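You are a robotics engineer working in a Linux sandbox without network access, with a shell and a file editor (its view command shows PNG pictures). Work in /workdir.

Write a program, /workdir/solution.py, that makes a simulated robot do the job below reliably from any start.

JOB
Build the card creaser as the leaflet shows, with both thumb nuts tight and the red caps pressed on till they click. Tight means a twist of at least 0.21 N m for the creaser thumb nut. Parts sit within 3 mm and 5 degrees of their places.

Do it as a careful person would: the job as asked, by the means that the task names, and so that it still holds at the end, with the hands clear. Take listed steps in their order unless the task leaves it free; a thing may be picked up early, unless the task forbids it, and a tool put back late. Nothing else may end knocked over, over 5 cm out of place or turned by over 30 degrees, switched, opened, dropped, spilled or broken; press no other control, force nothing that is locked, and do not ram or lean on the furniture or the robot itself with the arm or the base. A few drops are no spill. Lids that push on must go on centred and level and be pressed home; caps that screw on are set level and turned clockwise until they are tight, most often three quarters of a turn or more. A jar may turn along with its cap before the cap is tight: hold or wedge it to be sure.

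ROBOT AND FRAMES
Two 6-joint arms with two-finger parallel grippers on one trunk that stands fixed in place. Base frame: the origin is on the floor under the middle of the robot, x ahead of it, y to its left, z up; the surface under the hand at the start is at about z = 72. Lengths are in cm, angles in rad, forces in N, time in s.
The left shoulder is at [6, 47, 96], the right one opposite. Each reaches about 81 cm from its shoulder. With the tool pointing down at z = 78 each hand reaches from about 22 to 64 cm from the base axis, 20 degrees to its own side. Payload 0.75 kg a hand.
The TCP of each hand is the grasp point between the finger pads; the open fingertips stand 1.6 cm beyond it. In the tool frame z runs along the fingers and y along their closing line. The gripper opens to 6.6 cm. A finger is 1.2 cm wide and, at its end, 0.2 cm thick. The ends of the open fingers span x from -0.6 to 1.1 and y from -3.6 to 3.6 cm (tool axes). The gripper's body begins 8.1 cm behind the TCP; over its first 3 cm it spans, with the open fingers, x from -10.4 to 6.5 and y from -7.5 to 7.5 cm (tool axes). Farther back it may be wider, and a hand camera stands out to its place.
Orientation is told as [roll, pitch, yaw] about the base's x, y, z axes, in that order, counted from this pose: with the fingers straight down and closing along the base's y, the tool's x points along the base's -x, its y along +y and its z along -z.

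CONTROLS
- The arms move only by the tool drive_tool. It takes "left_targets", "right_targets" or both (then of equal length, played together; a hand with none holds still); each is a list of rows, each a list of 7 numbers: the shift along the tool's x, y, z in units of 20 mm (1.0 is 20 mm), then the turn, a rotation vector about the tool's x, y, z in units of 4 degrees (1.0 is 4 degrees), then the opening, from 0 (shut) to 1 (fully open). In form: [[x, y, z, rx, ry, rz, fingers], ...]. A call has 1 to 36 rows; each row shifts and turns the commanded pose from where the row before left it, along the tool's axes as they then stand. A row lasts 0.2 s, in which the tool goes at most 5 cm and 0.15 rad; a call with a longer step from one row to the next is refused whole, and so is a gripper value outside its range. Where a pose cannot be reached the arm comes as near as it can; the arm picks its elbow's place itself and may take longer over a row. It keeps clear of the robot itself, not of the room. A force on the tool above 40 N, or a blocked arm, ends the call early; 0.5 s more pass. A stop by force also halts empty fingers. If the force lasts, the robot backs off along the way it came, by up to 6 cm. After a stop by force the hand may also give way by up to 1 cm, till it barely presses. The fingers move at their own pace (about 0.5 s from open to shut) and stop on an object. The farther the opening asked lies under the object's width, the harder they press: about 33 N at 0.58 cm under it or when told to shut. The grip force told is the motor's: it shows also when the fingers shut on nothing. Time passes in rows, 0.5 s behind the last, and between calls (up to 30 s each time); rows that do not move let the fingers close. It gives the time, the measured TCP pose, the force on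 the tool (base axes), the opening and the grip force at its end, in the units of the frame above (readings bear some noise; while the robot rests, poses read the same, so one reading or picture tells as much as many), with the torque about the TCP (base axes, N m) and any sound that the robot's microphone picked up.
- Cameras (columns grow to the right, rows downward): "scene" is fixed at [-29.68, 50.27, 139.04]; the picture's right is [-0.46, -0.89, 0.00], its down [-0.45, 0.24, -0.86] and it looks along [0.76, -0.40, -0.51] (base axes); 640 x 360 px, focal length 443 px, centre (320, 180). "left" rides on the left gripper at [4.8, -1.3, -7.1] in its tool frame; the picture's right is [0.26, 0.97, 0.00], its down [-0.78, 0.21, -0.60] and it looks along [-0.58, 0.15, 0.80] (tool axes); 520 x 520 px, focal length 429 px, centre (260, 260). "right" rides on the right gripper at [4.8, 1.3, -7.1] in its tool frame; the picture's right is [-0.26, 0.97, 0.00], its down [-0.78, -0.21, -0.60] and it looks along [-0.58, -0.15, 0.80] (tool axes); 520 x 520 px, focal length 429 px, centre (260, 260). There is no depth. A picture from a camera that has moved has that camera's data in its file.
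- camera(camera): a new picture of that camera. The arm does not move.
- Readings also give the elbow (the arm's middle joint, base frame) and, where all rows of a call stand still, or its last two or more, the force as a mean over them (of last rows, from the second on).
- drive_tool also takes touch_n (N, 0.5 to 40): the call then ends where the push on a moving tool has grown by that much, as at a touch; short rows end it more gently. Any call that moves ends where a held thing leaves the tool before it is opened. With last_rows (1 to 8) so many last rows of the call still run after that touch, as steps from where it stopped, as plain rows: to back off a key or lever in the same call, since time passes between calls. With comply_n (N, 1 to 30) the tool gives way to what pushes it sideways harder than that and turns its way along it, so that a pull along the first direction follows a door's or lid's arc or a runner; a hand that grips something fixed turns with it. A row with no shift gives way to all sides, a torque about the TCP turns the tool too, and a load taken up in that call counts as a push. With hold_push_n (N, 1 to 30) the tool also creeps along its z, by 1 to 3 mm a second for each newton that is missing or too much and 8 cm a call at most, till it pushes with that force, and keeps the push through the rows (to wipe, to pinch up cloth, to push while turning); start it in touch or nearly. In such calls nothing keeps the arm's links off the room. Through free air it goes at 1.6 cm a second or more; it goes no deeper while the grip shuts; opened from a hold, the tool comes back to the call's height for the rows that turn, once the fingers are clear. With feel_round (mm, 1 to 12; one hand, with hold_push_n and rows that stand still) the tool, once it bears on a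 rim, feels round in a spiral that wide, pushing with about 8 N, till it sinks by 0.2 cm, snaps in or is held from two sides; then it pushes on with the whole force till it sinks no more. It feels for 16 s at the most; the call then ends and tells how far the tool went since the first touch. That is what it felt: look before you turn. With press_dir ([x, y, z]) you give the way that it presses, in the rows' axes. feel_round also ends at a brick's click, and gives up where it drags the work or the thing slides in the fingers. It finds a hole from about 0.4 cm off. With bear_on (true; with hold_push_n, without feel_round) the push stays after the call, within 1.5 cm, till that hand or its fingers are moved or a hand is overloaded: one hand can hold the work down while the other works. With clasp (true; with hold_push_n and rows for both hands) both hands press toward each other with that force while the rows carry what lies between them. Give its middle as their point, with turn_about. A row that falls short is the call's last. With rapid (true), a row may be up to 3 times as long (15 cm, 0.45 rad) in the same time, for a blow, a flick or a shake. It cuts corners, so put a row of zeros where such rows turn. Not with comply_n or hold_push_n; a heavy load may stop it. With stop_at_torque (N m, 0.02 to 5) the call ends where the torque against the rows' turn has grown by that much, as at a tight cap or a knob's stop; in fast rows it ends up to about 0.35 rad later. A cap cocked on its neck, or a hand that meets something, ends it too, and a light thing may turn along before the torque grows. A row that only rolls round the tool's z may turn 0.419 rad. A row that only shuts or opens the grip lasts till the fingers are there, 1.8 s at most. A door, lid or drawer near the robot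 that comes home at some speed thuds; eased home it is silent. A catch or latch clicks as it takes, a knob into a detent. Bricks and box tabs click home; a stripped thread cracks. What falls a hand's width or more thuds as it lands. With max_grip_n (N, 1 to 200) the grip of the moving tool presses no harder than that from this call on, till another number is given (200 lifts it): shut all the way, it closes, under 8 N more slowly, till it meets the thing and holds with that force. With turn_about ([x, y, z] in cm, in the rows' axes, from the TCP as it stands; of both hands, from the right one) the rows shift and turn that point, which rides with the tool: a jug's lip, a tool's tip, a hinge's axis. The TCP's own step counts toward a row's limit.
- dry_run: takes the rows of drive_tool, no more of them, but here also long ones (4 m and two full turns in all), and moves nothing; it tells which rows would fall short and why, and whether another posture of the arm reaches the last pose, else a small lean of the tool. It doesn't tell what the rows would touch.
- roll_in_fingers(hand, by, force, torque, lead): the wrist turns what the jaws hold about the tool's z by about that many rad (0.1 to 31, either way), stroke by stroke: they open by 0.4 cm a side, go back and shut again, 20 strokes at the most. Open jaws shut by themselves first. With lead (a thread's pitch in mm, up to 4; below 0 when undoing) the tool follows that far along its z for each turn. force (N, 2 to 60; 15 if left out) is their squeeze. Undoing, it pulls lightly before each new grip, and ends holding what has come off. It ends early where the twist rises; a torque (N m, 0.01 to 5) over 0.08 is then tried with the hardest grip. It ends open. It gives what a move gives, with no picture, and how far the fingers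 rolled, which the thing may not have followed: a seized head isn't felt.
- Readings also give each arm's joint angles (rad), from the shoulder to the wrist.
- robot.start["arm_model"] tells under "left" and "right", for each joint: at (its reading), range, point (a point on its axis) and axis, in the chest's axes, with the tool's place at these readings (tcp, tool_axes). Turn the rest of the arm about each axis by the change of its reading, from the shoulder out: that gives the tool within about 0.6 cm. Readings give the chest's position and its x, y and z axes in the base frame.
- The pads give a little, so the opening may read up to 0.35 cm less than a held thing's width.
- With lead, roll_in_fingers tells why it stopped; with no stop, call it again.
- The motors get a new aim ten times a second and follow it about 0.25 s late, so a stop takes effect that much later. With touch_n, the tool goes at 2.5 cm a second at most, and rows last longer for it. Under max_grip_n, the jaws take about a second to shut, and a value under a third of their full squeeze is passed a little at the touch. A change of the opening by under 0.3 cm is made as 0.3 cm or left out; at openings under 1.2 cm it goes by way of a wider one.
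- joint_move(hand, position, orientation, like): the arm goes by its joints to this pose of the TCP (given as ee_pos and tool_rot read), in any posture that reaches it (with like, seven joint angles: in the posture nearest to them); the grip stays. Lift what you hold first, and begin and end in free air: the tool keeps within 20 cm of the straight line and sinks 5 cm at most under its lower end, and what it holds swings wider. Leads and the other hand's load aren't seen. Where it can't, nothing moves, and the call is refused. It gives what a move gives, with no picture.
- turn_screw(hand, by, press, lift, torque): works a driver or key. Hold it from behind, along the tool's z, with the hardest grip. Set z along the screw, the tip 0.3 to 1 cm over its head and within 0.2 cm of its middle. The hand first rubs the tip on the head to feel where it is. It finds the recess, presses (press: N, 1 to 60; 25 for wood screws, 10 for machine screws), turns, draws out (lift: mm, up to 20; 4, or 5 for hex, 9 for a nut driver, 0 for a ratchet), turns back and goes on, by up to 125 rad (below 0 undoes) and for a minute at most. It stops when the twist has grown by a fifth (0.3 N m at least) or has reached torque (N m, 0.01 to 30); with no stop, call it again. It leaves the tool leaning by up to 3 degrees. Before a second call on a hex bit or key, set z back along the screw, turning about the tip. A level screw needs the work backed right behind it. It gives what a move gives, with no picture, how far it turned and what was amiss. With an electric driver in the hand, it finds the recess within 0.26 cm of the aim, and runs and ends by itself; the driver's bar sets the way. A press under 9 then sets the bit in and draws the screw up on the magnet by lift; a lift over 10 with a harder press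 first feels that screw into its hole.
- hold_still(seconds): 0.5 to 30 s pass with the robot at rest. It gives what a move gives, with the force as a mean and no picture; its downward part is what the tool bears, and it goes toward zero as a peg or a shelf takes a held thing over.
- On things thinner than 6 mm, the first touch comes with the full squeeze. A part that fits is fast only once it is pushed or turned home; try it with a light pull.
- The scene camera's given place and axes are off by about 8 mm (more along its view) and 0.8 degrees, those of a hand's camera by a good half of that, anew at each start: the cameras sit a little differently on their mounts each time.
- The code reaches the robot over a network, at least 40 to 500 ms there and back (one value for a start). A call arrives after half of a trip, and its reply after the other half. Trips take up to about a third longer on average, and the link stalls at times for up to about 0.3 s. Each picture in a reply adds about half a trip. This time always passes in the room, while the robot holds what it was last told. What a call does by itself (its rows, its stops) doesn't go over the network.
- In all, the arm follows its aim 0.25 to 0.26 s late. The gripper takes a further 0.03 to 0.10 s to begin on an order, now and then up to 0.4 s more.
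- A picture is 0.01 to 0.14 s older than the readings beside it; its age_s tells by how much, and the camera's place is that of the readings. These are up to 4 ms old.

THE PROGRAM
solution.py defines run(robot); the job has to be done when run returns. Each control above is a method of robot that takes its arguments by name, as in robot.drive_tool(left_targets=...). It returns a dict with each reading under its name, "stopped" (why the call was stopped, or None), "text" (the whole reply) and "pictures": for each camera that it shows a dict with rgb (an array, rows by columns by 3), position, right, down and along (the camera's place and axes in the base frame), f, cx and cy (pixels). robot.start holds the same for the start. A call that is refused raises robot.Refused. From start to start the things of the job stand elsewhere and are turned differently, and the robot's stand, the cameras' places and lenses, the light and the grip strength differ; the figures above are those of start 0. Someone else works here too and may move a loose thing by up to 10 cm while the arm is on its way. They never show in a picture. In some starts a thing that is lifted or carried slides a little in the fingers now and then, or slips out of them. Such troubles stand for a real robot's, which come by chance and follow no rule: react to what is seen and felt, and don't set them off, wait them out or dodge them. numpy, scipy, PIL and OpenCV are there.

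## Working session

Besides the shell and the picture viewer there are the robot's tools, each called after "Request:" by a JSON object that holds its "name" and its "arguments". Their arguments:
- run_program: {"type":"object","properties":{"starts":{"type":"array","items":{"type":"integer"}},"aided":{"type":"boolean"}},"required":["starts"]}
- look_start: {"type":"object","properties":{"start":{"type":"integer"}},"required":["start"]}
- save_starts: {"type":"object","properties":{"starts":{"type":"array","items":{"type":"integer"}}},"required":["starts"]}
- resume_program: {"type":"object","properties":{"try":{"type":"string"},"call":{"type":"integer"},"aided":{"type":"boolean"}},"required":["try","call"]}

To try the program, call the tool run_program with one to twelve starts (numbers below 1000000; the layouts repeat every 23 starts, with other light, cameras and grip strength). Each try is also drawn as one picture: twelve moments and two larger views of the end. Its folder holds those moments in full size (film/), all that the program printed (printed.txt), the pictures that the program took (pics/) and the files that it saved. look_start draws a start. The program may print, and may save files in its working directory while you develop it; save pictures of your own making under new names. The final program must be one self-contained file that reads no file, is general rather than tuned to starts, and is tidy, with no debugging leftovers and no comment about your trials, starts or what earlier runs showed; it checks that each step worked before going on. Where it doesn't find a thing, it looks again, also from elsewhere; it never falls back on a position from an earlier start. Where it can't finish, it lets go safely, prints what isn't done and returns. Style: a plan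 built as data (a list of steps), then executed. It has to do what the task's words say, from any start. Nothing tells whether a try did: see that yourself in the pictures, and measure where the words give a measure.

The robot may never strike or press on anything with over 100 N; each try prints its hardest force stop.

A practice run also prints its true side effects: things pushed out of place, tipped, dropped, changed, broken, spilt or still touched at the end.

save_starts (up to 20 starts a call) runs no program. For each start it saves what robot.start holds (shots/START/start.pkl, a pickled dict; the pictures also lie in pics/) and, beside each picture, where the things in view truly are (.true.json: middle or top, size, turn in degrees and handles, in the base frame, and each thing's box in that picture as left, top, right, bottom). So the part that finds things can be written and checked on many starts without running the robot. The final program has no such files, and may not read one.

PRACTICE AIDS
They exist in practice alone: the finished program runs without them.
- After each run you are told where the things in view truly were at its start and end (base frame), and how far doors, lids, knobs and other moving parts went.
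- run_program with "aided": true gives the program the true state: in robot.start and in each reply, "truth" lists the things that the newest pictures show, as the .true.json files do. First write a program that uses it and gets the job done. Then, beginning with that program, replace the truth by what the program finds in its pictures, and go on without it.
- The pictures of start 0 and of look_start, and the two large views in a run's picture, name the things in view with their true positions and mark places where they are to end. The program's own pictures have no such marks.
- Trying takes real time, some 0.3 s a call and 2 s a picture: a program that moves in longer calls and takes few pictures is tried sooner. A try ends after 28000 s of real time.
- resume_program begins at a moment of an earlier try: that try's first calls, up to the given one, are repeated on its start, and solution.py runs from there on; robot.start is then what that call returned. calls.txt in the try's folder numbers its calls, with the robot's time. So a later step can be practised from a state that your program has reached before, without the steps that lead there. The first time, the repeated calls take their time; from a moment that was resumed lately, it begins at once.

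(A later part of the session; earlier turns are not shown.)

```bash
cd /workdir; cat src/a_geom.py src/b_shapes.py src/c_parts.py
```

```text
"""Builds the card creaser: finds each part with the hand cameras, grips it, and fits it as the leaflet shows.

Lengths are in cm and angles in rad. Poses are 4x4 matrices in the robot's base frame.
"""
import functools
import itertools
from dataclasses import dataclass, field

import cv2
import numpy as np
from scipy.spatial.transform import Rotation

X, Y, Z = np.eye(3)
HANDS = ("left", "right")
TABLE_Z, BOARD_Z, PLATE_Z = 72.0, 73.2, 75.0


class Setback(Exception):
    """An attempt went wrong; the step can be tried again."""


# ---------------------------------------------------------------- geometry

def unit(v):
    v = np.asarray(v, float)
    return v / np.maximum(np.linalg.norm(v, axis=-1, keepdims=True), 1e-12)


def norm(v):
    return float(np.linalg.norm(v))


def angle(a, b):
    return float(np.arccos(np.clip(unit(a) @ unit(b), -1, 1)))


def turn(rotvec):
    rotvec = np.asarray(rotvec, float)
    return cv2.Rodrigues(rotvec)[0] if rotvec.ndim == 1 else Rotation.from_rotvec(rotvec).as_matrix()


def rotvec(matrix):
    return Rotation.from_matrix(matrix).as_rotvec()


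def turn_onto(a, b):
    """The smallest rotation that takes direction a to direction b."""
    axis = np.cross(a, b)
    if norm(axis) < 1e-9:
        axis = np.cross(a, X if abs(a[0]) < 0.9 else Y)
    return turn(unit(axis) * angle(a, b))


def pose(position=(0, 0, 0), rotation=None):
    rotation = np.eye(3) if rotation is None else rotation
    out = np.zeros(np.broadcast_shapes(np.shape(position)[:-1], rotation.shape[:-2]) + (4, 4))
    out[..., :3, :3], out[..., :3, 3], out[..., 3, 3] = rotation, position, 1
    return out


def inverse(frame):
    back = np.swapaxes(frame[..., :3, :3], -1, -2)
    return pose(-(back @ frame[..., :3, 3:])[..., 0], back)


def apply(frame, points):
    return points @ frame[:3, :3].T + frame[:3, 3]


def shifted(frame, shift):
    out = np.array(frame)
    out[..., :3, 3] += shift
    return out


def nudged(frame, change):
    """The frame shifted by change[:3] and turned about its own origin by change[3:]."""
    return pose(frame[:3, 3] + change[:3], turn(change[3:6]) @ frame[:3, :3])


def difference(frame, origin):
    return np.r_[frame[:3, 3] - origin[:3, 3], rotvec(frame[:3, :3] @ origin[:3, :3].T)]


def spun(frame, by):
    """The frame turned about its own z axis."""
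    return frame @ pose(rotation=turn(np.multiply.outer(by, Z)))


def solve_robustly(residuals, start, weights, scales, rounds=3):
    """Gauss-Newton in which residuals far beyond their scale lose their say."""
    x = np.array(start, float)
    for _ in range(rounds):
        r = residuals(x)
        jacobian = np.stack([(residuals(x + 1e-5 * e) - r) / 1e-5 for e in np.eye(len(x))], 1)
        w = weights / (1 + (r / scales) ** 2) ** 2
        x -= np.linalg.solve(jacobian.T @ (jacobian * w[:, None]) + 1e-6 * np.eye(len(x)), jacobian.T @ (w * r))
    return x


# ---------------------------------------------------------------- shapes

def segment(a, b, spacing):
    a, b = np.asarray(a, float), np.asarray(b, float)
    count = max(1, int(norm(b - a) / spacing))
    return a + ((np.arange(count) + 0.5) / count)[:, None] * (b - a), np.tile(unit(b - a), (count, 1))


def circle(centre, radius, spacing):
    a = np.linspace(0, 2 * np.pi, max(8, int(2 * np.pi * radius / spacing)), endpoint=False)
    out = np.c_[np.cos(a), np.sin(a), 0 * a]
    return centre + radius * out, np.cross(Z, out)


@dataclass
class Shape:
    """A rigid thing as it stands in the finished creaser.

    turned: (x, y, profile) of each round body; a profile lists (radius, z, is the rim sharp) from foot to top
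    blocks: (low corner, high corner) of each box
    holes: (x, y, z, radius) of each hole's mouth
    lines: further straight edges
    """
    turned: list = field(default_factory=list)
    blocks: list = field(default_factory=list)
    holes: list = field(default_factory=list)
    lines: list = field(default_factory=list)

    def __post_init__(self):
        self.drums = [(x, y, min(a[0], b[0]), a[1], b[1]) for x, y, profile in self.turned
                      for a, b in zip(profile, profile[1:]) if b[1] > a[1]]
        bodies = [np.vstack([circle(np.array([x, y, z]), r, r / 4)[0] for r, z, _ in profile])
                  for x, y, profile in self.turned]
        bodies += [np.array(list(itertools.product(*zip(low, high)))) for low, high in self.blocks]
        self.bodies, self.corners = bodies, np.vstack(bodies)
        self.half = np.abs(self.corners).max(0)

    def edges(self, eye, spacing):
        """Points and tangents of the edges that show from an eye (own frame), and which of them rim a hole."""
        found = [segment(a, b, spacing) for a, b in self.lines]
        for low, high in self.blocks:
            corners = np.array(list(itertools.product(*zip(low, high))))
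            found += [segment(corners[i], corners[i | bit], spacing) for i in range(8) for bit in (1, 2, 4)
                      if not i & bit]
        for x, y, profile in self.turned:
            found += self.round_edges(np.array([x, y, 0.0]), profile, eye, spacing)
        plain = sum(len(points) for points, _ in found)
        found += [circle(np.array([x, y, z]), r, spacing) for x, y, z, r in self.holes]
        points, tangents = np.vstack([e[0] for e in found]), np.vstack([e[1] for e in found])
        seen = ~self.hides(points, eye)
        return points[seen], tangents[seen], (np.arange(len(points)) >= plain)[seen]

    @staticmethod
    def round_edges(foot, profile, eye, spacing):
        outline = np.array([(0, profile[0][1])] + [p[:2] for p in profile] + [(0, profile[-1][1])])
        normals = unit(np.diff(outline, axis=0)[:, ::-1] * [1, -1])
        sight, found = eye - foot, []
        for k, (r, z, sharp) in enumerate(profile):
            points, tangents = circle(foot + z * Z, r, spacing)
            if not sharp:
                out = (points - foot)[:, :2] / r
                facing = [n[0] * (out @ sight[:2] - r) + n[1] * (sight[2] - z) > 0 for n in normals[k:k + 2]]
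                points, tangents = points[facing[0] != facing[1]], tangents[facing[0] != facing[1]]
            found.append((points, tangents))
        for (r0, z0), (r1, z1), n in zip(outline[1:], outline[2:], normals[1:]):
            cosine = (r0 - n[1] / n[0] * (sight[2] - z0)) / max(norm(sight[:2]), 1e-9) if n[0] > 0.1 else 2
            for side in (1, -1) if abs(cosine) < 1 else ():
                a = np.arctan2(sight[1], sight[0]) + side * np.arccos(cosine)
                out = np.array([np.cos(a), np.sin(a), 0])
                found.append(segment(foot + r0 * out + z0 * Z, foot + r1 * out + z1 * Z, spacing))
        return found

    def may_hide(self, points, eye):
        """A quick test: does the shape come near the lines of sight to the points at all?"""
        middle = points.mean(0)
        nearest = middle + np.clip(-middle @ (eye - middle) / norm(eye - middle) ** 2, 0, 1) * (eye - middle)
        return norm(nearest) < norm(self.half) + np.linalg.norm(points - middle, axis=1).max()

    def hides(self, points, eye, skin=0.02):
        """Which of the points lie behind the shape as seen from the eye (own frame)."""
        way = eye - points
        way = np.where(np.abs(way) < 1e-9, 1e-9, way)
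        hidden = np.zeros(len(points), bool)
        for low, high in self.blocks:
            a, b = (np.add(low, skin) - points) / way, (np.subtract(high, skin) - points) / way
            hidden |= np.maximum(np.minimum(a, b).max(1), 0) < np.minimum(np.maximum(a, b).min(1), 1)
        flat = (way[:, :2] ** 2).sum(1)
        for x, y, r, z0, z1 in self.drums:
            off = points[:, :2] - (x, y)
            middle = -(off * way[:, :2]).sum(1) / flat
            half = np.sqrt(np.maximum(middle ** 2 - ((off ** 2).sum(1) - (r - skin) ** 2) / flat, 0))
            a, b = (z0 + skin - points[:, 2]) / way[:, 2], (z1 - skin - points[:, 2]) / way[:, 2]
            hidden |= (np.maximum(np.maximum(middle - half, np.minimum(a, b)), 0)
                       < np.minimum(np.minimum(middle + half, np.maximum(a, b)), 1))
        return hidden

    def distance(self, points):
        """Distance of points (own frame) from the solid; below zero inside it."""
        gaps = [np.abs(points - np.add(low, high) / 2) - np.subtract(high, low) / 2 for low, high in self.blocks]
        for x, y, profile in self.turned:
            z0, z1 = profile[0][1], profile[-1][1]
            gaps.append(np.stack([np.hypot(points[..., 0] - x, points[..., 1] - y) - max(p[0] for p in profile),
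                                  np.abs(points[..., 2] - (z0 + z1) / 2) - (z1 - z0) / 2], -1))
        return np.min([np.linalg.norm(np.maximum(g, 0), axis=-1) + np.minimum(g.max(-1), 0) for g in gaps], 0)


def round_shape(profile, bore=0.0, ends=(0, -1)):
    return Shape(turned=[(0, 0, profile)], holes=[(0, 0, profile[end][1], bore) for end in ends if bore])


def block_shape(half, holes=()):
    return Shape(blocks=[(np.negative(half), np.array(half))],
                 holes=[(x, 0, side * half[2], r) for x, r in holes for side in (1, -1)])


# ---------------------------------------------------------------- the things of the job

AXLE_Y, POST_Y, POST_TOP = 2.2, 7.5, 9.85
SLOT = np.array([-4.78, -1.205])


def outline(low, high):
    corners = [(low[0], low[1], 0), (low[0], high[1], 0), (high[0], high[1], 0), (high[0], low[1], 0)]
    return list(zip(corners, corners[1:] + corners[:1]))


BASE = Shape(blocks=[((-7.18, -9.48, -1.55), (3.96, 9.48, 0))],
             turned=[(0, y, [(0.39, 0, False), (0.39, POST_TOP - 0.2, False), (0.295, POST_TOP, True)])
                     for y in (POST_Y, -POST_Y)],
             holes=[(0, y, 0, 0.58) for y in (AXLE_Y, -AXLE_Y)],
             lines=outline(SLOT - (1.715, 0.296), SLOT + (1.715, 0.296)))
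BOARD = Shape(blocks=[((-13.2, -38.0, TABLE_Z - PLATE_Z), (16.8, 38.0, BOARD_Z - PLATE_Z))])


@dataclass(eq=False)
class Kind:
    """A sort of part.

    tones: its colours, each as a middle and a spread in the logs of brightness, red/green and green/blue,
    all counted from the colour of the base
    holds: the points (x, z) at which it may be gripped, the best first; the fingers close along its y
    rights_itself: the lean from which it settles upright when it is let go
    """
    name: str
    count: int
    shape: Shape
    tones: list
    holds: tuple = ((0, 0), (0, 0.3))
    rights_itself: float = 0.0
    reversible: bool = True

    @property
    def width(self):
        return 2 * self.shape.half[1]

    @property
    def height(self):
        return 2 * self.shape.half[2]

    @property
    def spins(self):
        """The turns about its axis that leave it looking the same."""
        return np.radians(np.arange(0, 360, 15 if self.shape.turned else 180))


def sharp(*profile):
    return [(r, z, True) for r, z in profile]


AXLE = Kind("axle", 2, round_shape(sharp((0.5, -5.25), (0.5, 4.56), (0.5, 4.84), (0.5, 5.05), (0.33, 5.25))),
            [], holds=((0, 0), (0, 2)), reversible=False)
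WHEEL = Kind("wheel", 5, round_shape(sharp((1.32, -0.7), (1.32, -0.49), (2.57, -0.49), (2.57, 0.49), (1.32, 0.49),
                                           (1.32, 0.7)), 0.52),
             [((-0.1, -0.42, -0.45), (0.6, 0.17, 0.15))], rights_itself=0.55)
RING = Kind("ring", 5, round_shape(sharp((1.4, -0.66), (1.4, 0.66)), 0.52),
            [((0.72, 0.1, 0.12), (0.35, 0.06, 0.06))], rights_itself=0.7)
SLEEVE = Kind("sleeve", 2, round_shape(sharp((1.19, -3.52), (1.19, 3.52)), 0.43),
              [((-0.8, 0.05, 0.04), (0.45, 0.06, 0.07)), ((-1.15, 0.22, 0.26), (0.3, 0.09, 0.1))], holds=((0, 1.2), (0, 2.4)))
BRIDGE = Kind("bridge", 1, block_shape((9.2, 1.7, 0.49), [(-POST_Y, 0.42), (-AXLE_Y, 0.52), (AXLE_Y, 0.52), (POST_Y, 0.42)]),
              [((-0.05, 0.7, 0.78), (0.5, 0.13, 0.25))], holds=((0, 0.25), (2, 0.25), (-2, 0.25), (4, 0.25), (-4, 0.25)))
CAP = Kind("cap", 2, round_shape([(0.97, -0.85, True), (0.97, 0.6, False), (0.9, 0.78, False), (0.72, 0.85, False)], 0.5, (0,)),
           [((-0.2, 1.25, 0.12), (0.5, 0.3, 0.16))], rights_itself=0.36, reversible=False)
NUT = Kind("nut", 2, round_shape(sharp((0.8, -0.8), (0.8, -0.3), (1.46, -0.3), (1.46, 0.8)), 0.46),
           [((-0.2, 0.36, 1.1), (0.7, 0.13, 0.3))], holds=((0, 0.2), (0, 0.45)), rights_itself=0.36, reversible=False)
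GUIDE = Kind("guide", 1, block_shape((1.6, 0.25, 4.0)), [((0.1, 0.22, 1.2), (0.6, 0.1, 0.3))], holds=((0, 1), (0, 2.5)))
LOOSE_KINDS = (WHEEL, RING, BRIDGE, CAP, NUT, SLEEVE)

RACK_TOP = 76.0
GUIDE_IN_RACK, AXLES_IN_RACK = np.array([0, -6.5, 1.8]), np.array([(0, 6.0, 3.05), (0, 0, 3.05)])
RACK = Shape(blocks=[((-2.77, -9.9, BOARD_Z - RACK_TOP), (2.77, 8.95, 0))])
FULL_RACK = Shape(blocks=RACK.blocks + [(GUIDE_IN_RACK - GUIDE.shape.half, GUIDE_IN_RACK + GUIDE.shape.half)],
                  turned=[(x, y, [(0.5, 0, False), (0.5, z + 5.05, True)]) for x, y, z in AXLES_IN_RACK])
```

```bash
cd /workdir; cat src/d_links.py src/d_room.py src/e_arm.py
```

```text
# ---------------------------------------------------------------- the arm's geometry

TOOL_IN_WRIST = np.array([-Z, Y, X]).T
JOINT_AXES, MOTORS = (2, 1, 1, 0, 1, 0), [0, 1, 3, 4, 5, 6]


def about(axis, by):
    """Rotations about one of the three coordinate axes."""
    i, j = (axis + 1) % 3, (axis + 2) % 3
    out = np.zeros(np.shape(by) + (3, 3))
    out[..., axis, axis], out[..., i, i], out[..., j, j] = 1, np.cos(by), np.cos(by)
    out[..., j, i], out[..., i, j] = np.sin(by), -np.sin(by)
    return out


class Links:
    """One arm's kinematics. Its joints are counted from the arm stretched out level along x, elbow up."""
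    LOW = np.array([-2.0, -2.4, 0.45, -1.9, 0.25, -2.95])
    HIGH = np.array([2.0, -0.2, 2.5, 1.9, 2.1, 2.95])

    def __init__(self, model, chest):
        shoulder, elbow, wrist = np.array(model["point"])[[1, 3, 5]]
        self.shoulder = shoulder + chest
        self.lengths = norm(elbow - shoulder), norm(wrist - elbow), norm(model["tcp"] - wrist)
        tool = pose(np.add(model["tcp"], chest), Rotation.from_matrix(np.transpose(model["tool_axes"])).as_matrix())
        joints = self.joints(tool)
        self.signs = np.sign((self.jacobian(joints)[3:].T * np.array(model["axis"])[MOTORS]).sum(1))
        self.zeros = joints - self.signs * np.array(model["at"])[MOTORS]

    def from_readings(self, angles, position):
        """The joints that the motors' angles tell, refined by the tool's more finely read position."""
        joints = self.zeros + self.signs * np.array(angles)[MOTORS]
        return joints + np.linalg.pinv(self.jacobian(joints)[:3]) @ (position - self.tool(joints)[:3, 3])

    def jacobian(self, joints):
        here, *moved = self.tool(joints + 1e-5 * np.eye(7, 6, -1))
        return np.array([difference(frame, here) for frame in moved]).T / 1e-5

    def tool(self, joints):
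        rotation, place = np.eye(3), self.shoulder
        for k, length in enumerate((0, self.lengths[0], self.lengths[1], 0, 0, self.lengths[2])):
            rotation = rotation @ about(JOINT_AXES[k], joints[..., k])
            place = place + length * rotation[..., 0]
        return pose(place, rotation @ TOOL_IN_WRIST)

    def joints(self, tool, least_bend=0.0):
        """The joints for tool poses; a pose beyond reach is drawn in till the elbow has the least bend."""
        upper, fore, hand = self.lengths
        link = tool[..., :3, :3] @ TOOL_IN_WRIST.T
        x, y, z = np.moveaxis(tool[..., :3, 3] - hand * link[..., 0] - self.shoulder, -1, 0)
        bend = np.arccos(np.clip((x * x + y * y + z * z - upper ** 2 - fore ** 2) / (2 * upper * fore), -1, 1))
        bend = np.maximum(bend, least_bend)
        pitch = -np.arctan2(z, np.hypot(x, y)) - np.arctan2(fore * np.sin(bend), upper + fore * np.cos(bend))
        swing = np.arctan2(y, x)
        m = about(1, -pitch - bend) @ about(2, -swing) @ link
        return np.stack([swing, pitch, bend, np.arctan2(m[..., 1, 0], -m[..., 2, 0]),
                         np.arccos(np.clip(m[..., 0, 0], -1, 1)), np.arctan2(m[..., 0, 1], m[..., 0, 2])], -1)

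    def strain(self, joints):
        """How awkward postures are: near 0 when easy, infinite beyond the joints' range."""
        room = np.minimum(joints - self.LOW, self.HIGH - joints)
        cost = (np.maximum(0.3 - room, 0) ** 2).sum(-1) / 0.09 + 0.2 * joints[..., 3] ** 2 + 0.03 * joints[..., 5] ** 2
        return np.where((room > 0).all(-1), cost, np.inf)


# ---------------------------------------------------------------- the gripper and the room it needs

OPEN_GAP = 6.6
FINGERS_DOWN = np.diag([-1.0, 1.0, -1.0])
FINGER_SECTIONS = ((1.6, 0.337, 0.5, -0.007, 0.164), (-4.0, -0.14, 2.06, 0.56, 2.68), (-5.6, 0, 2.8, 0.7, 3.4),
                   (-7.8, 0, 2.6, 0.7, 3.6))
GRIPPER_BLOCKS = (((-2.6, -7.5, -10.2), (2.6, 7.5, -7.8)), ((-10.4, -2.3, -13.5), (-5.0, 2.3, -9.3)),
                  ((2.6, -2.2, -9.5), (6.4, 2.2, -7.1)), ((-5.0, -2.5, -20.0), (3.0, 2.5, -10.2)))


@dataclass(eq=False)
class Thing:
    shape: Shape
    pose: np.ndarray


def finger_section(gap, side, z, middle, half, inner, outer):
    return [(middle + way * half, side * (gap / 2 + y), z) for way in (-1, 1) for y in (inner, outer)]


def finger_corners(gap, side):
    """The corners of a finger's tapered end in the tool frame: four at its tip, then four further back."""
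    return np.array([corner for section in FINGER_SECTIONS[:2] for corner in finger_section(gap, side, *section)])


def face_points(low, high, spacing):
    grid = np.array(list(itertools.product(*(np.linspace(a, b, int((b - a) / spacing) + 2) for a, b in zip(low, high)))))
    return grid[(np.isclose(grid, low) | np.isclose(grid, high)).any(1)]


@functools.cache
def gripper_balls(gap):
    """Balls (x, y, z, radius) that cover the gripper's surface, in the tool frame."""
    balls, sections = [], np.array(FINGER_SECTIONS[::-1])
    for z, side in itertools.product((1.6, 1.2, 0.7, 0.1, -0.6, -1.4, -2.2, -3.1, -4, -4.8, -5.6, -6.6), (1, -1)):
        corners = np.array(finger_section(gap, side, *(np.interp(z, sections[:, 0], c) for c in sections.T)))
        rim = np.unique(face_points(corners.min(0), corners.max(0), 0.9), axis=0)
        balls.append(np.c_[rim, np.full(len(rim), 0.05 * (1.6 - z))])
    for low, high in GRIPPER_BLOCKS:
        faces = face_points(low, high, 1.3 if high[2] > -8 else 2.2)
        balls.append(np.c_[faces, np.full(len(faces), 0.6 if high[2] > -8 else 1.0)])
    return np.vstack(balls)


def clearance(tools, balls, things, most=3.0):
    """For each tool pose, how far the balls stay from the table and the things; no more than most is told."""
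    points = balls[:, :3] @ np.swapaxes(tools[:, :3, :3], 1, 2) + tools[:, None, :3, 3]
    room = np.minimum(points[..., 2] - TABLE_Z - balls[:, 3], most)
    radii, lowest, highest = np.broadcast_to(balls[:, 3], room.shape), points.min(1), points.max(1)
    for thing in things:
        corners = apply(thing.pose, thing.shape.corners)
        low, high = corners.min(0) - most, corners.max(0) + most
        rows = np.flatnonzero(((highest > low) & (lowest < high)).all(1))
        row, ball = np.nonzero(((points[rows] > low) & (points[rows] < high)).all(-1))
        near = rows[row], ball
        room[near] = np.minimum(room[near], thing.shape.distance(apply(inverse(thing.pose), points[near])) - radii[near])
    return room.min(1)


def facing(heading, tilt):
    """Tool rotations with the fingers tilted from straight down toward a heading, and closing level across it."""
    return about(2, heading) @ about(1, np.negative(tilt)) @ FINGERS_DOWN


def free_path(links, start, goal, balls, things):
    """The lowest smooth arc between two postures that stays clear, or None."""
    ends = links.tool(np.array([start, goal]))
    count = int(np.clip(2 * norm(difference(*ends) * (1, 1, 1, 8, 8, 8)), 20, 90))
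    t, end_room = np.linspace(0, 1, count)[:, None], clearance(ends, balls, things)
    blend = np.hstack([(1 - t) ** 3, 3 * t * (1 - t) ** 2, 3 * t * t * (1 - t), t ** 3])
    for lifts in sorted(itertools.product((0, 5, 11, 18, 27), repeat=2), key=sum):
        vias = links.joints(shifted(ends, np.outer(lifts, Z)), least_bend=links.LOW[2])
        path = blend @ np.array([start, *np.clip(vias, links.LOW, links.HIGH), goal])
        tools = links.tool(path)
        way = np.r_[0, np.cumsum(np.linalg.norm(np.diff(tools[:, :3, 3], axis=0), axis=1))]
        wanted = np.minimum(np.minimum(end_room[0] + 0.2 * way, end_room[1] + 0.2 * (way[-1] - way)) - 0.3, 2.2)
        if (clearance(tools, balls, things) > wanted).all():
            return path
    return None


# ---------------------------------------------------------------- driving an arm

ROW_SHIFT, ROW_TURN, CALL_ROWS = 2.0, np.radians(4), 36


def picture_pose(picture):
    axes = np.array([picture["right"], picture["down"], picture["along"]]).T
    return pose(picture["position"], Rotation.from_matrix(axes).as_matrix())


def between(start, end, count):
    """Evenly spaced poses on the straight way from start to end."""
    change, shares = difference(end, start), np.linspace(0, 1, count)[:, None]
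    return pose(start[:3, 3] + shares * change[:3], turn(shares * change[3:]) @ start[:3, :3])


def steps_of(poses):
    """Shift and turn from each pose to the next, in the axes of the former."""
    steps = inverse(poses[:-1]) @ poses[1:]
    return steps[:, :3, 3], rotvec(steps[:, :3, :3])


class Arm:
    """One arm, worked in true joints: the motors' readings plus an offset that calibration finds.

    A soft joint stays behind its command by its sag, and by its play against the way it last moved;
    at rest it slowly creeps out of that play. Commands lead the wanted joints by as much.
    """
    PLAY = np.array([2.6, 10.0, 6.0, 3.0, 3.0, 2.5]) * 1e-3
    CREEP_SECONDS = 40

    def __init__(self, robot, hand):
        self.robot, self.hand = robot, hand
        self.links = Links(robot.start["arm_model"][hand], robot.start["chest position"])
        self.offset, self.sag, self.lead = np.zeros((3, 6))
        self.reply, self.opening, self.touching = robot.start, OPEN_GAP, False
        self.wait(1.5)
        self.command = self.read
        self.given_mount = inverse(self.tool) @ picture_pose(robot.camera(camera=hand)["pictures"][hand])
        self.mount = self.given_mount

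    def note(self, reply):
        self.lead = self.lead * np.exp((self.reply["clock"] - reply["clock"]) / self.CREEP_SECONDS)
        self.reply = reply
        self.read = self.links.from_readings(reply[self.hand + "_joint angles"], reply[self.hand + "_ee_pos"])
        self.gap = reply[self.hand + "_finger_gap"]
        self.force = np.array(reply[self.hand + "_contact_force"])

    @property
    def joints(self):
        return self.read + self.offset

    @property
    def tool(self):
        return self.links.tool(self.joints)

    def wait(self, seconds):
        self.note(self.robot.hold_still(seconds=seconds))

    def send(self, commands, **options):
        """Plays one row for each commanded posture; tells whether the call ran to its end."""
        shifts, turns = steps_of(self.links.tool(np.vstack([self.command, commands])))
        rows = np.c_[shifts / ROW_SHIFT, turns / ROW_TURN, np.full(len(shifts), np.clip(self.opening / OPEN_GAP, 0, 1))]
        self.note(self.robot.drive_tool(**{self.hand + "_targets": rows.tolist()}, **options))
        cut_short = bool(self.reply["stopped"]) or any("out of reach" in key for key in self.reply)
        self.command = self.read if cut_short else commands[-1]
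        return not cut_short

    def follow(self, path, speed, **options):
        """Moves through postures, the first being the present one, easing in and out at up to speed cm a row."""
        if not self.touching:
            self.sag = self.command - (path[0] - self.offset) - self.lead * self.PLAY
        shifts, turns = steps_of(self.links.tool(path))
        way = np.r_[0, np.cumsum(np.maximum(np.linalg.norm(shifts, axis=1), 27 * np.linalg.norm(turns, axis=1)) + 1e-9)]
        count = int(1.6 * way[-1] / speed) + 2
        calls = -(-count // (CALL_ROWS - 2))
        ease = (1 - np.cos(np.linspace(0, np.pi, -(-count // calls) + 1))) / 2
        for call in range(calls):
            marks = (call + np.r_[ease, 1, 1]) / calls * way[-1]
            wanted = np.stack([np.interp(marks, way, column) for column in path.T], 1) - self.offset
            leads = np.array(list(itertools.accumulate(
                np.diff(wanted, axis=0), lambda lead, step: np.clip(lead + step / 1e-3, -1, 1), initial=self.lead)))
            done = self.send((wanted + self.sag + leads * self.PLAY)[1:], **options)
            self.lead = leads[-1] if done else np.zeros(6)
            if not done:
                return False
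        return True

    def glide(self, goal, speed=0.8, **options):
        """Moves the tool straight to a pose. A turn too small to be made reliably is left out."""
        start = self.tool
        if norm(difference(goal, start)[3:]) < 0.009:
            start = pose(start[:3, 3], goal[:3, :3])
        return self.follow(self.links.joints(between(start, goal, 25)), speed, **options)

    def settle(self, goal, within=(0.05, 0.12), tries=6):
        """Brings the tool to a pose, to within so much sideways and up or down."""
        for _ in range(tries):
            miss = difference(goal, self.tool)
            if norm(miss[:2]) < within[0] and abs(miss[2]) < within[1] and norm(miss[3:]) < 0.012:
                break
            self.glide(goal, 0.5)

    def look(self):
        self.wait(0.5)
        return View(self.robot.camera(camera=self.hand)["pictures"][self.hand], self)
```

```bash
cd /workdir; cat src/f_view.py src/g_calibrate.py src/h_find.py
```

```text
# ---------------------------------------------------------------- pictures

class View:
    """A hand camera's picture, with the posture it was taken in."""

    def __init__(self, picture, arm):
        self.image = cv2.GaussianBlur(picture["rgb"].astype(np.float32), (0, 0), 0.6)
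        self.focal, self.centre = picture["f"], np.array([picture["cx"], picture["cy"]]) - 0.5
        self.arm, self.gap, self.likenesses = arm, arm.gap, {}
        self.read = arm.links.joints(picture_pose(picture) @ inverse(arm.given_mount))
        self.refresh()

    def refresh(self):
        """Places the camera by the arm's present calibration and masks the fingers."""
        self.tool = self.arm.links.tool(self.read + self.arm.offset)
        self.camera = self.tool @ self.arm.mount
        covered = np.zeros(self.image.shape[:2], np.uint8)
        for side in (1, -1):
            corners = self.project(finger_corners(self.gap, side), self.arm.mount)
            cv2.fillConvexPoly(covered, cv2.convexHull(corners.astype(np.int32)), 1)
        self.clear = cv2.dilate(covered, np.ones((9, 9))) == 0

    @property
    def eye(self):
        return self.camera[:3, 3]

    def project(self, points, camera=None):
        camera = self.camera if camera is None else camera
        seen = (points - camera[:3, 3]) @ camera[:3, :3]
        return seen[..., :2] / np.maximum(seen[..., 2:], 0.5) * self.focal + self.centre

    def ray(self, pixels):
        flat = (np.asarray(pixels, float) - self.centre) / self.focal
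        return unit(np.concatenate([flat, np.ones_like(flat[..., :1])], -1) @ self.camera[:3, :3].T)

    def on_plane(self, pixels, z):
        rays = self.ray(pixels)
        return self.eye + rays * (z - self.eye[2]) / np.minimum(rays[..., 2:], -0.05)

    def inside(self, pixels, border=3):
        return ((pixels > border) & (pixels < np.array(self.clear.shape[::-1]) - 1 - border)).all(-1)

    def pick(self, array, pixels):
        columns, rows = np.moveaxis(np.clip(pixels + 0.5, 0, np.array(self.clear.shape[::-1]) - 1).astype(int), -1, 0)
        return array[rows, columns]

    def shows(self, points):
        pixels = self.project(points)
        return self.inside(pixels) & self.pick(self.clear, pixels) & ((points - self.eye) @ self.camera[:3, 2] > 1)

    def sees(self, points, others):
        """Which of the points show in the picture and aren't hidden by other things."""
        seen = self.shows(points)
        for other in others:
            back = inverse(other.pose)
            own, eye = apply(back, points), apply(back, self.eye)
            if len(own) and other.shape.may_hide(own, eye):
                seen &= ~other.shape.hides(own, eye, skin=-0.03)
        return seen

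    def likeness(self, kind):
        """For each pixel, how like the kind's colour it is, from 0 to 1."""
        if kind not in self.likenesses:
            colours = np.log(self.image / self.arm.grey + 0.05)
            tones = colours @ np.array([[1 / 3, 1, 0], [1 / 3, -1, 1], [1 / 3, 0, -1]], np.float32)
            apart = np.min([(((tones - middle) / spread) ** 2).sum(-1) for middle, spread in np.float32(kind.tones)], 0)
            self.likenesses[kind] = np.exp(-0.5 * apart).astype(np.float16)
        return self.likenesses[kind]

    def find_edges(self, points, tangents, reach, camera=None, slip=0):
        """Searches across projected edge points for the picture's edges, about reach pixels far.

        Gives the pixels, the ways searched, how far along these an edge lies, and its strength from 0 to 1.
        """
        pixels = self.project(points, camera)
        along = unit(self.project(points + 0.01 * tangents, camera) - pixels)
        pixels, across = pixels + slip, along[:, ::-1] * (1, -1)
        ticks = np.arange(-int(2 * reach + 3), int(2 * reach + 3) + 1)
        line = (pixels[:, None] + ticks[:, None] * across[:, None]).astype(np.float32)
        colours = sum(cv2.remap(self.image, line + (side * along[:, None]).astype(np.float32), None, cv2.INTER_LINEAR,
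                                borderMode=cv2.BORDER_REPLICATE) for side in (-1.5, 0, 1.5)) / 3
        slope = np.linalg.norm(colours[:, 2:] - colours[:, :-2], axis=2)
        before, here, after, ticks = slope[:, :-2], slope[:, 1:-1], slope[:, 2:], ticks[2:-2]
        faint = 4 + 0.22 * colours.mean((1, 2))[:, None]
        strength = np.where((here >= before) & (here > after) & (here > faint / 3), here / (here + faint), 0)
        best = np.arange(len(points)), (strength * np.exp(-0.5 * (ticks / reach) ** 2)).argmax(1)
        fine = 0.5 * (before - after)[best] / np.minimum((before - 2 * here + after)[best], -1e-6)
        return pixels, across, ticks[best[1]] + np.clip(fine, -1, 1), strength[best]

    def leverage(self, points, across):
        """How far points move across their edges, in pixels, for each cm they shift."""
        seen = (points - self.eye) @ self.camera[:3, :3]
        inward = -(across * seen[:, :2]).sum(1) / seen[:, 2]
        return (np.c_[across, inward] * self.focal / seen[:, 2:]) @ self.camera[:3, :3].T


@dataclass
class Fit:
    """A pose fitted to pictures: the share of all edge points, and of those round holes, found there; and their number."""
    pose: np.ndarray
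    support: float = 0.0
    hole: float = 0.0
    count: int = 0


def visible_edges(shape, place, view, others, spacing):
    eye = apply(inverse(place), view.eye)
    points, tangents, holes = shape.edges(eye, spacing * norm(eye) / view.focal)
    points, tangents = apply(place, points), tangents @ place[:3, :3].T
    seen = view.sees(points, others)
    return points[seen], tangents[seen], holes[seen]


def fit_edges(shape, start, views, reaches, leeway=(3, 3, 3, 1, 1, 1), others=(), spacing=4, slack=0.01):
    """Moves a shape from a starting pose till its edges lie on those of the pictures.

    leeway tells how far it may be expected to shift along and turn about the base's axes, and slack by how many
    pixels each picture may be off as a whole; others are things that may hide the shape.
    """
    place, slips = start, np.zeros((len(views), 2))
    stiffness = 1 / np.square(np.r_[leeway, np.full(slips.size, slack)])
    for reach in reaches:
        rows = []
        for view, slip, own in zip(views, slips, np.eye(len(views))):
            points, tangents, holes = visible_edges(shape, place, view, others, spacing)
            if len(points):
                _, across, offsets, strength = view.find_edges(points, tangents, reach, slip=slip)
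                lever = view.leverage(points, across)
                rows.append(np.c_[lever, np.cross(points - place[:3, 3], lever), np.kron(own, across),
                                  offsets, strength, holes])
        if not rows:
            return Fit(start)
        rows = np.vstack(rows)
        jacobian, (offsets, strength, holes), change = rows[:, :-3], rows[:, -3:].T, np.zeros(len(stiffness))
        gone = np.r_[difference(place, start), slips.ravel()]
        for _ in range(3):
            misses = offsets - jacobian @ change
            weights = strength / (1 + (misses / reach) ** 2) ** 2 / max(reach, 1) ** 2
            change += np.linalg.solve(jacobian.T @ (jacobian * weights[:, None]) + np.diag(stiffness),
                                      jacobian.T @ (weights * misses) - stiffness * (gone + change))
        place, slips = nudged(place, change), slips + change[6:].reshape(-1, 2)
    found = np.minimum(strength / 0.4, 1) * np.exp(-0.5 * ((offsets - jacobian @ change) / 0.8) ** 2)
    return Fit(place, float(found.mean()), float((found @ holes + 1.8) / (holes.sum() + 3)), len(found))


# ---------------------------------------------------------------- finding the base and calibrating on it

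MAP_STEP = 0.5
BASE_MIDDLE = np.array([-1.62, 0, 0])


def base_guesses(view, yaws):
    """Poses at which a plate of the base's size is bluer than what lies on each side of it, the likeliest first."""
    ticks, guesses = np.arange(-30, 31) * MAP_STEP, []
    around = np.stack(np.broadcast_arrays(ticks[:, None], ticks, 0), -1)
    for z in PLATE_Z + np.array([0, -2.5, 2.5]):
        ground = np.stack(np.broadcast_arrays(np.arange(10, 85, MAP_STEP)[:, None], np.arange(-60, 60, MAP_STEP), z), -1)
        colours = np.log(view.pick(view.image, view.project(ground)) + 8)
        blueness, shown = colours[..., 2] - colours[..., 0], view.shows(ground)
        if shown.sum() < 500:
            continue
        low, high = np.percentile(blueness[shown], (10, 90))
        blueness = (np.clip((blueness - low) / (high - low) * 3 - 1.5, -1, 1) * shown).astype(np.float32)
        for yaw in yaws:
            own = (around @ turn(yaw * Z))[..., :2]
            beyond = np.abs(own) - (5.56, 9.48)
            sides = [(way * own[..., k] > 0) & (np.abs(beyond[..., k] - 1.7) < 1.2) & (beyond[..., 1 - k] < 0)
                     for k in (0, 1) for way in (1, -1)]
            plate, *sides = [cv2.filter2D(blueness, -1, area / area.sum(), borderType=cv2.BORDER_CONSTANT)
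                             for area in [beyond.max(-1) < 0, *sides]]
            match = 2 * plate - np.mean(sides, 0) - np.max(sides, 0)
            best = np.unravel_index(match.argmax(), match.shape)
            guesses.append((match[best], pose(ground[best] - turn(yaw * Z) @ BASE_MIDDLE, turn(yaw * Z))))
    return [place for _, place in sorted(guesses, key=lambda guess: -guess[0])]


def sight_base(view, guesses):
    """The base's pose as one picture and a still uncertain camera pose make it out, or None."""
    fits = []
    for lean, guess in itertools.product((0 * X, X, -X, Y, -Y), guesses):
        fit = fit_edges(BASE, nudged(guess, np.r_[0, 0, 0, 0.07 * lean]), [view], (14, 12, 10, 8, 6, 4, 3, 2, 1.5, 1),
                        (3, 3, 3, 0.1, 0.1, 0.1), spacing=7)
        fits += [fit] * (fit.count > 100 and fit.support > 0.7)
        if fits and fits[-1].support > 0.88:
            break
    return max(fits, key=lambda fit: fit.support).pose if fits else None


def finger_edges(view):
    """Points and tangents, in the tool frame, of the fingers' outline in a picture."""
    found = []
    for side in (1, -1):
        corners = finger_corners(view.gap, side)
        hull = cv2.convexHull(view.project(corners, view.arm.mount).astype(np.float32), returnPoints=False).ravel()
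        found += [segment(corners[i], corners[j], 0.2) for i, j in zip(hull, np.roll(hull, 1)) if min(i, j) < 4]
    points, tangents = np.vstack([edge[0] for edge in found]), np.vstack([edge[1] for edge in found])
    seen = view.inside(view.project(points, view.arm.mount))
    return points[seen], tangents[seen]


def calibrate(arms, sightings, base, finger_reaches=()):
    """Finds the joints' offsets, the cameras' mounts and the base's pose that explain all sightings of the base.

    A sighting is a view with the base's pose in its camera's frame. With finger_reaches the outline of the
    fingers in these views ties each mount to its tool. Gives the base's pose and each sighting's miss in pixels.
    """
    marks = np.array([(x, y, 0) for x in (-7, 4) for y in (-9, 9)] + [(0, y, POST_TOP) for y in (POST_Y, -POST_Y)])
    usual = np.r_[20, 20, 1, np.tile([0.02, 0.02, 0.02, 0.07, 0.07, 0.07, 0.4, 0.4, 0.4, 0.007, 0.007, 0.007], 2)]
    level = pose((*base[:2, 3], PLATE_Z), turn(np.arctan2(base[1, 0], base[0, 0]) * Z))

    def unpack(x):
        own = dict(zip(arms, x[3:].reshape(2, 12)))
        return (nudged(level, np.r_[x[:2], 0, 0, 0, x[2]]),
                {arm: (own[arm][:6], nudged(arm.given_mount, own[arm][6:])) for arm in arms})

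    def residuals(x, outlines):
        place, settings = unpack(x)
        misses = []
        for view, seen in sightings:
            offset, mount = settings[view.arm]
            misses.append((view.project(apply(place, marks), view.arm.links.tool(view.read + offset) @ mount)
                           - view.project(apply(seen, marks), pose())).ravel())
        for view, points, across, targets in outlines:
            misses.append(((view.project(points, settings[view.arm][1]) - targets) * across).sum(1))
        return np.concatenate([x / usual, *misses])

    x = np.r_[0, 0, 0, np.ravel([np.r_[arm.offset, difference(arm.mount, arm.given_mount)] for arm in arms])]
    for reach in (None, *finger_reaches):
        outlines, weights = [], [np.ones(len(x) + 2 * len(marks) * len(sightings))]
        for view, _ in sightings if reach else ():
            points, tangents = finger_edges(view)
            pixels, across, offsets, strength = view.find_edges(points, tangents, reach, view.arm.mount)
            outlines.append((view, points, across, pixels + offsets[:, None] * across))
            weights.append(0.1 * strength)
        weights = np.concatenate(weights)
        scales = np.r_[np.full(len(x), 1e3), np.full(2 * len(marks) * len(sightings), 6 if reach else 300)]
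        x = solve_robustly(lambda x: residuals(x, outlines), x, weights,
                           np.r_[scales, np.full(len(weights) - len(scales), reach or 1)], 2 if reach else 4)
        for arm, setting in unpack(x)[1].items():
            arm.offset, arm.mount = setting
    misses = residuals(x, [])[len(x):].reshape(len(sightings), -1)
    return unpack(x)[0], np.sqrt((misses ** 2).mean(1))


# ---------------------------------------------------------------- finding parts

SURE, LIKELY = 0.72, 0.45


@dataclass(eq=False)
class Part:
    kind: Kind
    pose: np.ndarray
    score: float = 0.0

    @property
    def shape(self):
        return self.kind.shape

    @property
    def centre(self):
        return self.pose[:3, 3]

    @property
    def axis(self):
        return self.pose[:3, 2]


def rests(kind):
    """The ways in which a part may lie about: the heights at which its outline shows, and its rotations."""
    half, yaws = kind.shape.half, about(2, np.radians(np.arange(0, 180, 6)))
    if kind is GUIDE:
        return [(BOARD_Z + np.array([3.5, 6, 8.2]), yaws)]
    if kind is BRIDGE:
        return [([BOARD_Z + 2 * half[2]], yaws)]
    levels = np.array([0.2, 2 * half[2]] if kind is SLEEVE else [1.5 * half[2]])
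    return [(BOARD_Z + levels, np.eye(3)[None]), ([TABLE_Z + 1.5 * half[0]], yaws[::2] @ about(1, np.pi / 2))]


def colour_map(kind, views, ground):
    """How like the kind's colour each point looks, with near and steep views counting most."""
    votes, weights = 0, 1e-5
    for view in views:
        sight = view.eye - ground
        weight = view.shows(ground) * sight[..., 2] ** 2 / (sight ** 2).sum(-1) ** 2
        votes, weights = votes + weight * view.pick(view.likeness(kind), view.project(ground)), weights + weight
    return (votes / weights).astype(np.float32)


def colour_seeds(kind, views, low, high, count):
    """Poses between two corners at which the views agree on a patch of the part's colour and outline."""
    seeds, step = [], 0.4
    xs, ys = (np.arange(low[k] - 4, high[k] + 4, step) for k in (0, 1))
    grid = np.stack(np.broadcast_arrays(xs[:, None], ys, 0), -1)
    for levels, rotations in rests(kind):
        likeness, matches = np.mean([colour_map(kind, views, grid + z * Z) for z in levels], 0), []
        for rotation in rotations:
            size = int(norm(kind.shape.half) / step) + 4
            patch = np.zeros((2 * size + 1,) * 2, np.uint8)
            corners = (kind.shape.corners @ rotation.T)[:, 1::-1] / step * 0.9 + size
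            cv2.fillConvexPoly(patch, cv2.convexHull(np.round(corners).astype(np.int32)), 1)
            rim = cv2.dilate(patch, np.ones((7, 7))) - cv2.dilate(patch, np.ones((3, 3)))
            matches.append(cv2.filter2D(likeness, -1, patch / patch.sum() - rim / rim.sum(), borderType=cv2.BORDER_CONSTANT))
        match, best = np.max(matches, 0), np.argmax(matches, 0)
        peaks = (match >= cv2.dilate(match, np.ones((7, 7)))) & (match > 0.08)
        peaks &= ((grid[..., :2] > low) & (grid[..., :2] < high)).all(-1)
        for cell in sorted(zip(*np.nonzero(peaks)), key=lambda cell: -match[cell])[:count]:
            seeds.append(pose(grid[cell] + np.mean(levels) * Z, rotations[best[cell]]))
    return seeds


def best_views(views, point, count):
    """The nearest and steepest views of a point, from sides as different as can be."""
    views, chosen = [view for view in views if view.shows(point)], []
    while views and len(chosen) < count:
        def worth(view):
            sight = view.eye - point
            apart = min([angle(sight, other.eye - point) for other in chosen] + [0.6])
            return (0.2 + apart) * (0.3 + unit(sight)[2]) / norm(sight) * view.shows(point + circle(0, 1.5, 1)[0]).mean()
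        chosen.append(max(views, key=worth))
        views.remove(chosen[-1])
    return chosen


def stand_on(ground, shape, rotation, point):
    """The pose in which a shape, let down over a point, first meets the table or one of the ground's blocks."""
    corners = shape.corners @ rotation.T
    corners = np.vstack([corners, *((corners + np.roll(corners[::-1], k, 0)) / 2 for k in range(2))]) + (*point[:2], 0)
    return pose((*point[:2], (floor_under(ground, corners) - corners[:, 2]).max()), rotation)


def floor_under(ground, points):
    heights = np.full(points.shape[:-1], TABLE_Z)
    for thing in ground:
        own = apply(inverse(thing.pose), points)
        for low, high in thing.shape.blocks:
            over = ((own[..., :2] > low[:2]) & (own[..., :2] < high[:2])).all(-1)
            heights = np.where(over, np.maximum(heights, thing.pose[2, 3] + high[2]), heights)
    return heights


def ways_to_lie(kind, seed, ground):
    """Starting poses for a fit: as the seed has it, leaning from a step in the ground, and each of these upside down."""
    centre, half = seed[:3, 3], kind.shape.half
    around = circle(np.zeros(3), half.max(), half.max() / 3)[0]
    downhill = -(floor_under(ground, centre + around) - TABLE_Z) @ around
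    starts = [stand_on(ground, kind.shape, seed[:3, :3], centre)]
    if norm(downhill) > 0.1 and kind is not SLEEVE:
        upright = seed[:3, :3] if kind is BRIDGE else np.eye(3)
        for lean in {BRIDGE: (0.15, 0.35), WHEEL: (0.45,)}.get(kind, (0.6, 1.0)):
            tilted = turn(np.cross(Z, unit(downhill)) * lean) @ upright
            starts.append(pose((*centre[:2], BOARD_Z + 0.3), tilted))
    return starts if kind.reversible else starts + [start @ pose(rotation=about(0, np.pi)) for start in starts]


def colour_match(kind, place, views, others):
    """How much of what the views show at the part's top has its colour."""
    points, likeness = apply(place, 0.8 * kind.shape.corners), []
    points = points[points[:, 2] > points[:, 2].max() - 0.3 * np.ptp(points[:, 2])]
    for view in views:
        likeness += list(view.pick(view.likeness(kind), view.project(points[view.sees(points, others)])))
    return float(np.mean(likeness)) if likeness else 0.0


def fit_part(kind, starts, views, others):
    """The part that fits the views best from one of the starting poses; its score is about 1 when all agrees."""
    parts = []
    for start in starts:
        fit = fit_edges(kind.shape, start, views, (12, 9, 6, 4, 3, 2, 1.5, 1), (1, 1, 0.3, 0.3, 0.3, 0.3), others, slack=2)
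        edges = fit.support + 0.25 * (fit.hole - 0.6)
        parts.append(Part(kind, fit.pose, edges * min(1, colour_match(kind, fit.pose, views, others) / 0.4)))
    return max(parts, key=lambda part: part.score)


def find_parts(kind, views, low, high, ground, others, count):
    """Up to count parts of a kind between two corners, apart from the things already known; the surest first."""
    def apart(place, things):
        return all(thing.shape.distance(apply(inverse(thing.pose), place[:3, 3])) > 0.2 for thing in things)

    solid, parts, doubtful = [thing for thing in others if thing.shape is not BOARD], [], []
    trials = [ways_to_lie(kind, seed, ground) for seed in colour_seeds(kind, views, low, high, count + 10)]
    for shifts in ([0 * X], 0.7 * np.array([X, -X, Y, -Y])):
        for starts in trials:
            if len(parts) < count and apart(starts[0], parts):
                part = fit_part(kind, [shifted(start, shift) for start in starts for shift in shifts],
                                best_views(views, starts[0][:3, 3], 3), others + parts)
                lowest, highest = (stand_on(under, kind.shape, part.pose[:3, :3], part.centre)[2, 3] for under in ([], ground))
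                astray = max(lowest - part.centre[2], part.centre[2] - highest, 0.6) - 0.6
                part.score *= np.exp(-0.5 * (astray / 0.3) ** 2) * apart(part.pose, solid + parts)
                (parts if part.score > SURE else doubtful).append(part)
    for part in sorted(doubtful, key=lambda part: -part.score):
        parts += [part] * (len(parts) < count and part.score > LIKELY and apart(part.pose, parts))
    return sorted(parts, key=lambda part: -part.score)


def find_rack(views, low, high, others):
    """The pose of the rack that holds the axles and the guide, found by the guide's colour; or None."""
    fits = []
    for seed in colour_seeds(GUIDE, views, low, high, 3):
        guide = pose((*seed[:2, 3], RACK_TOP + GUIDE_IN_RACK[2]), seed[:3, :3])
        guide = fit_part(GUIDE, [spun(guide, by) for by in (0, 0.5, -0.5)], best_views(views, guide[:3, 3], 3), others).pose
        for by in (0, np.pi):
            rotation = about(2, np.arctan2(guide[1, 0], guide[0, 0]) + by)
            start = pose((*(guide[:3, 3] - rotation @ GUIDE_IN_RACK)[:2], RACK_TOP), rotation)
            fits.append(fit_edges(FULL_RACK, start, best_views(views, start[:3, 3], 4), (14, 12, 9, 6, 4, 3, 2, 1.5, 1),
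                                  (1, 1, 0.2, 0.01, 0.01, 0.2), others, 6, slack=2))
    best = max(fits, key=lambda fit: fit.support, default=Fit(None))
    return best.pose if best.support > 0.5 else None
```

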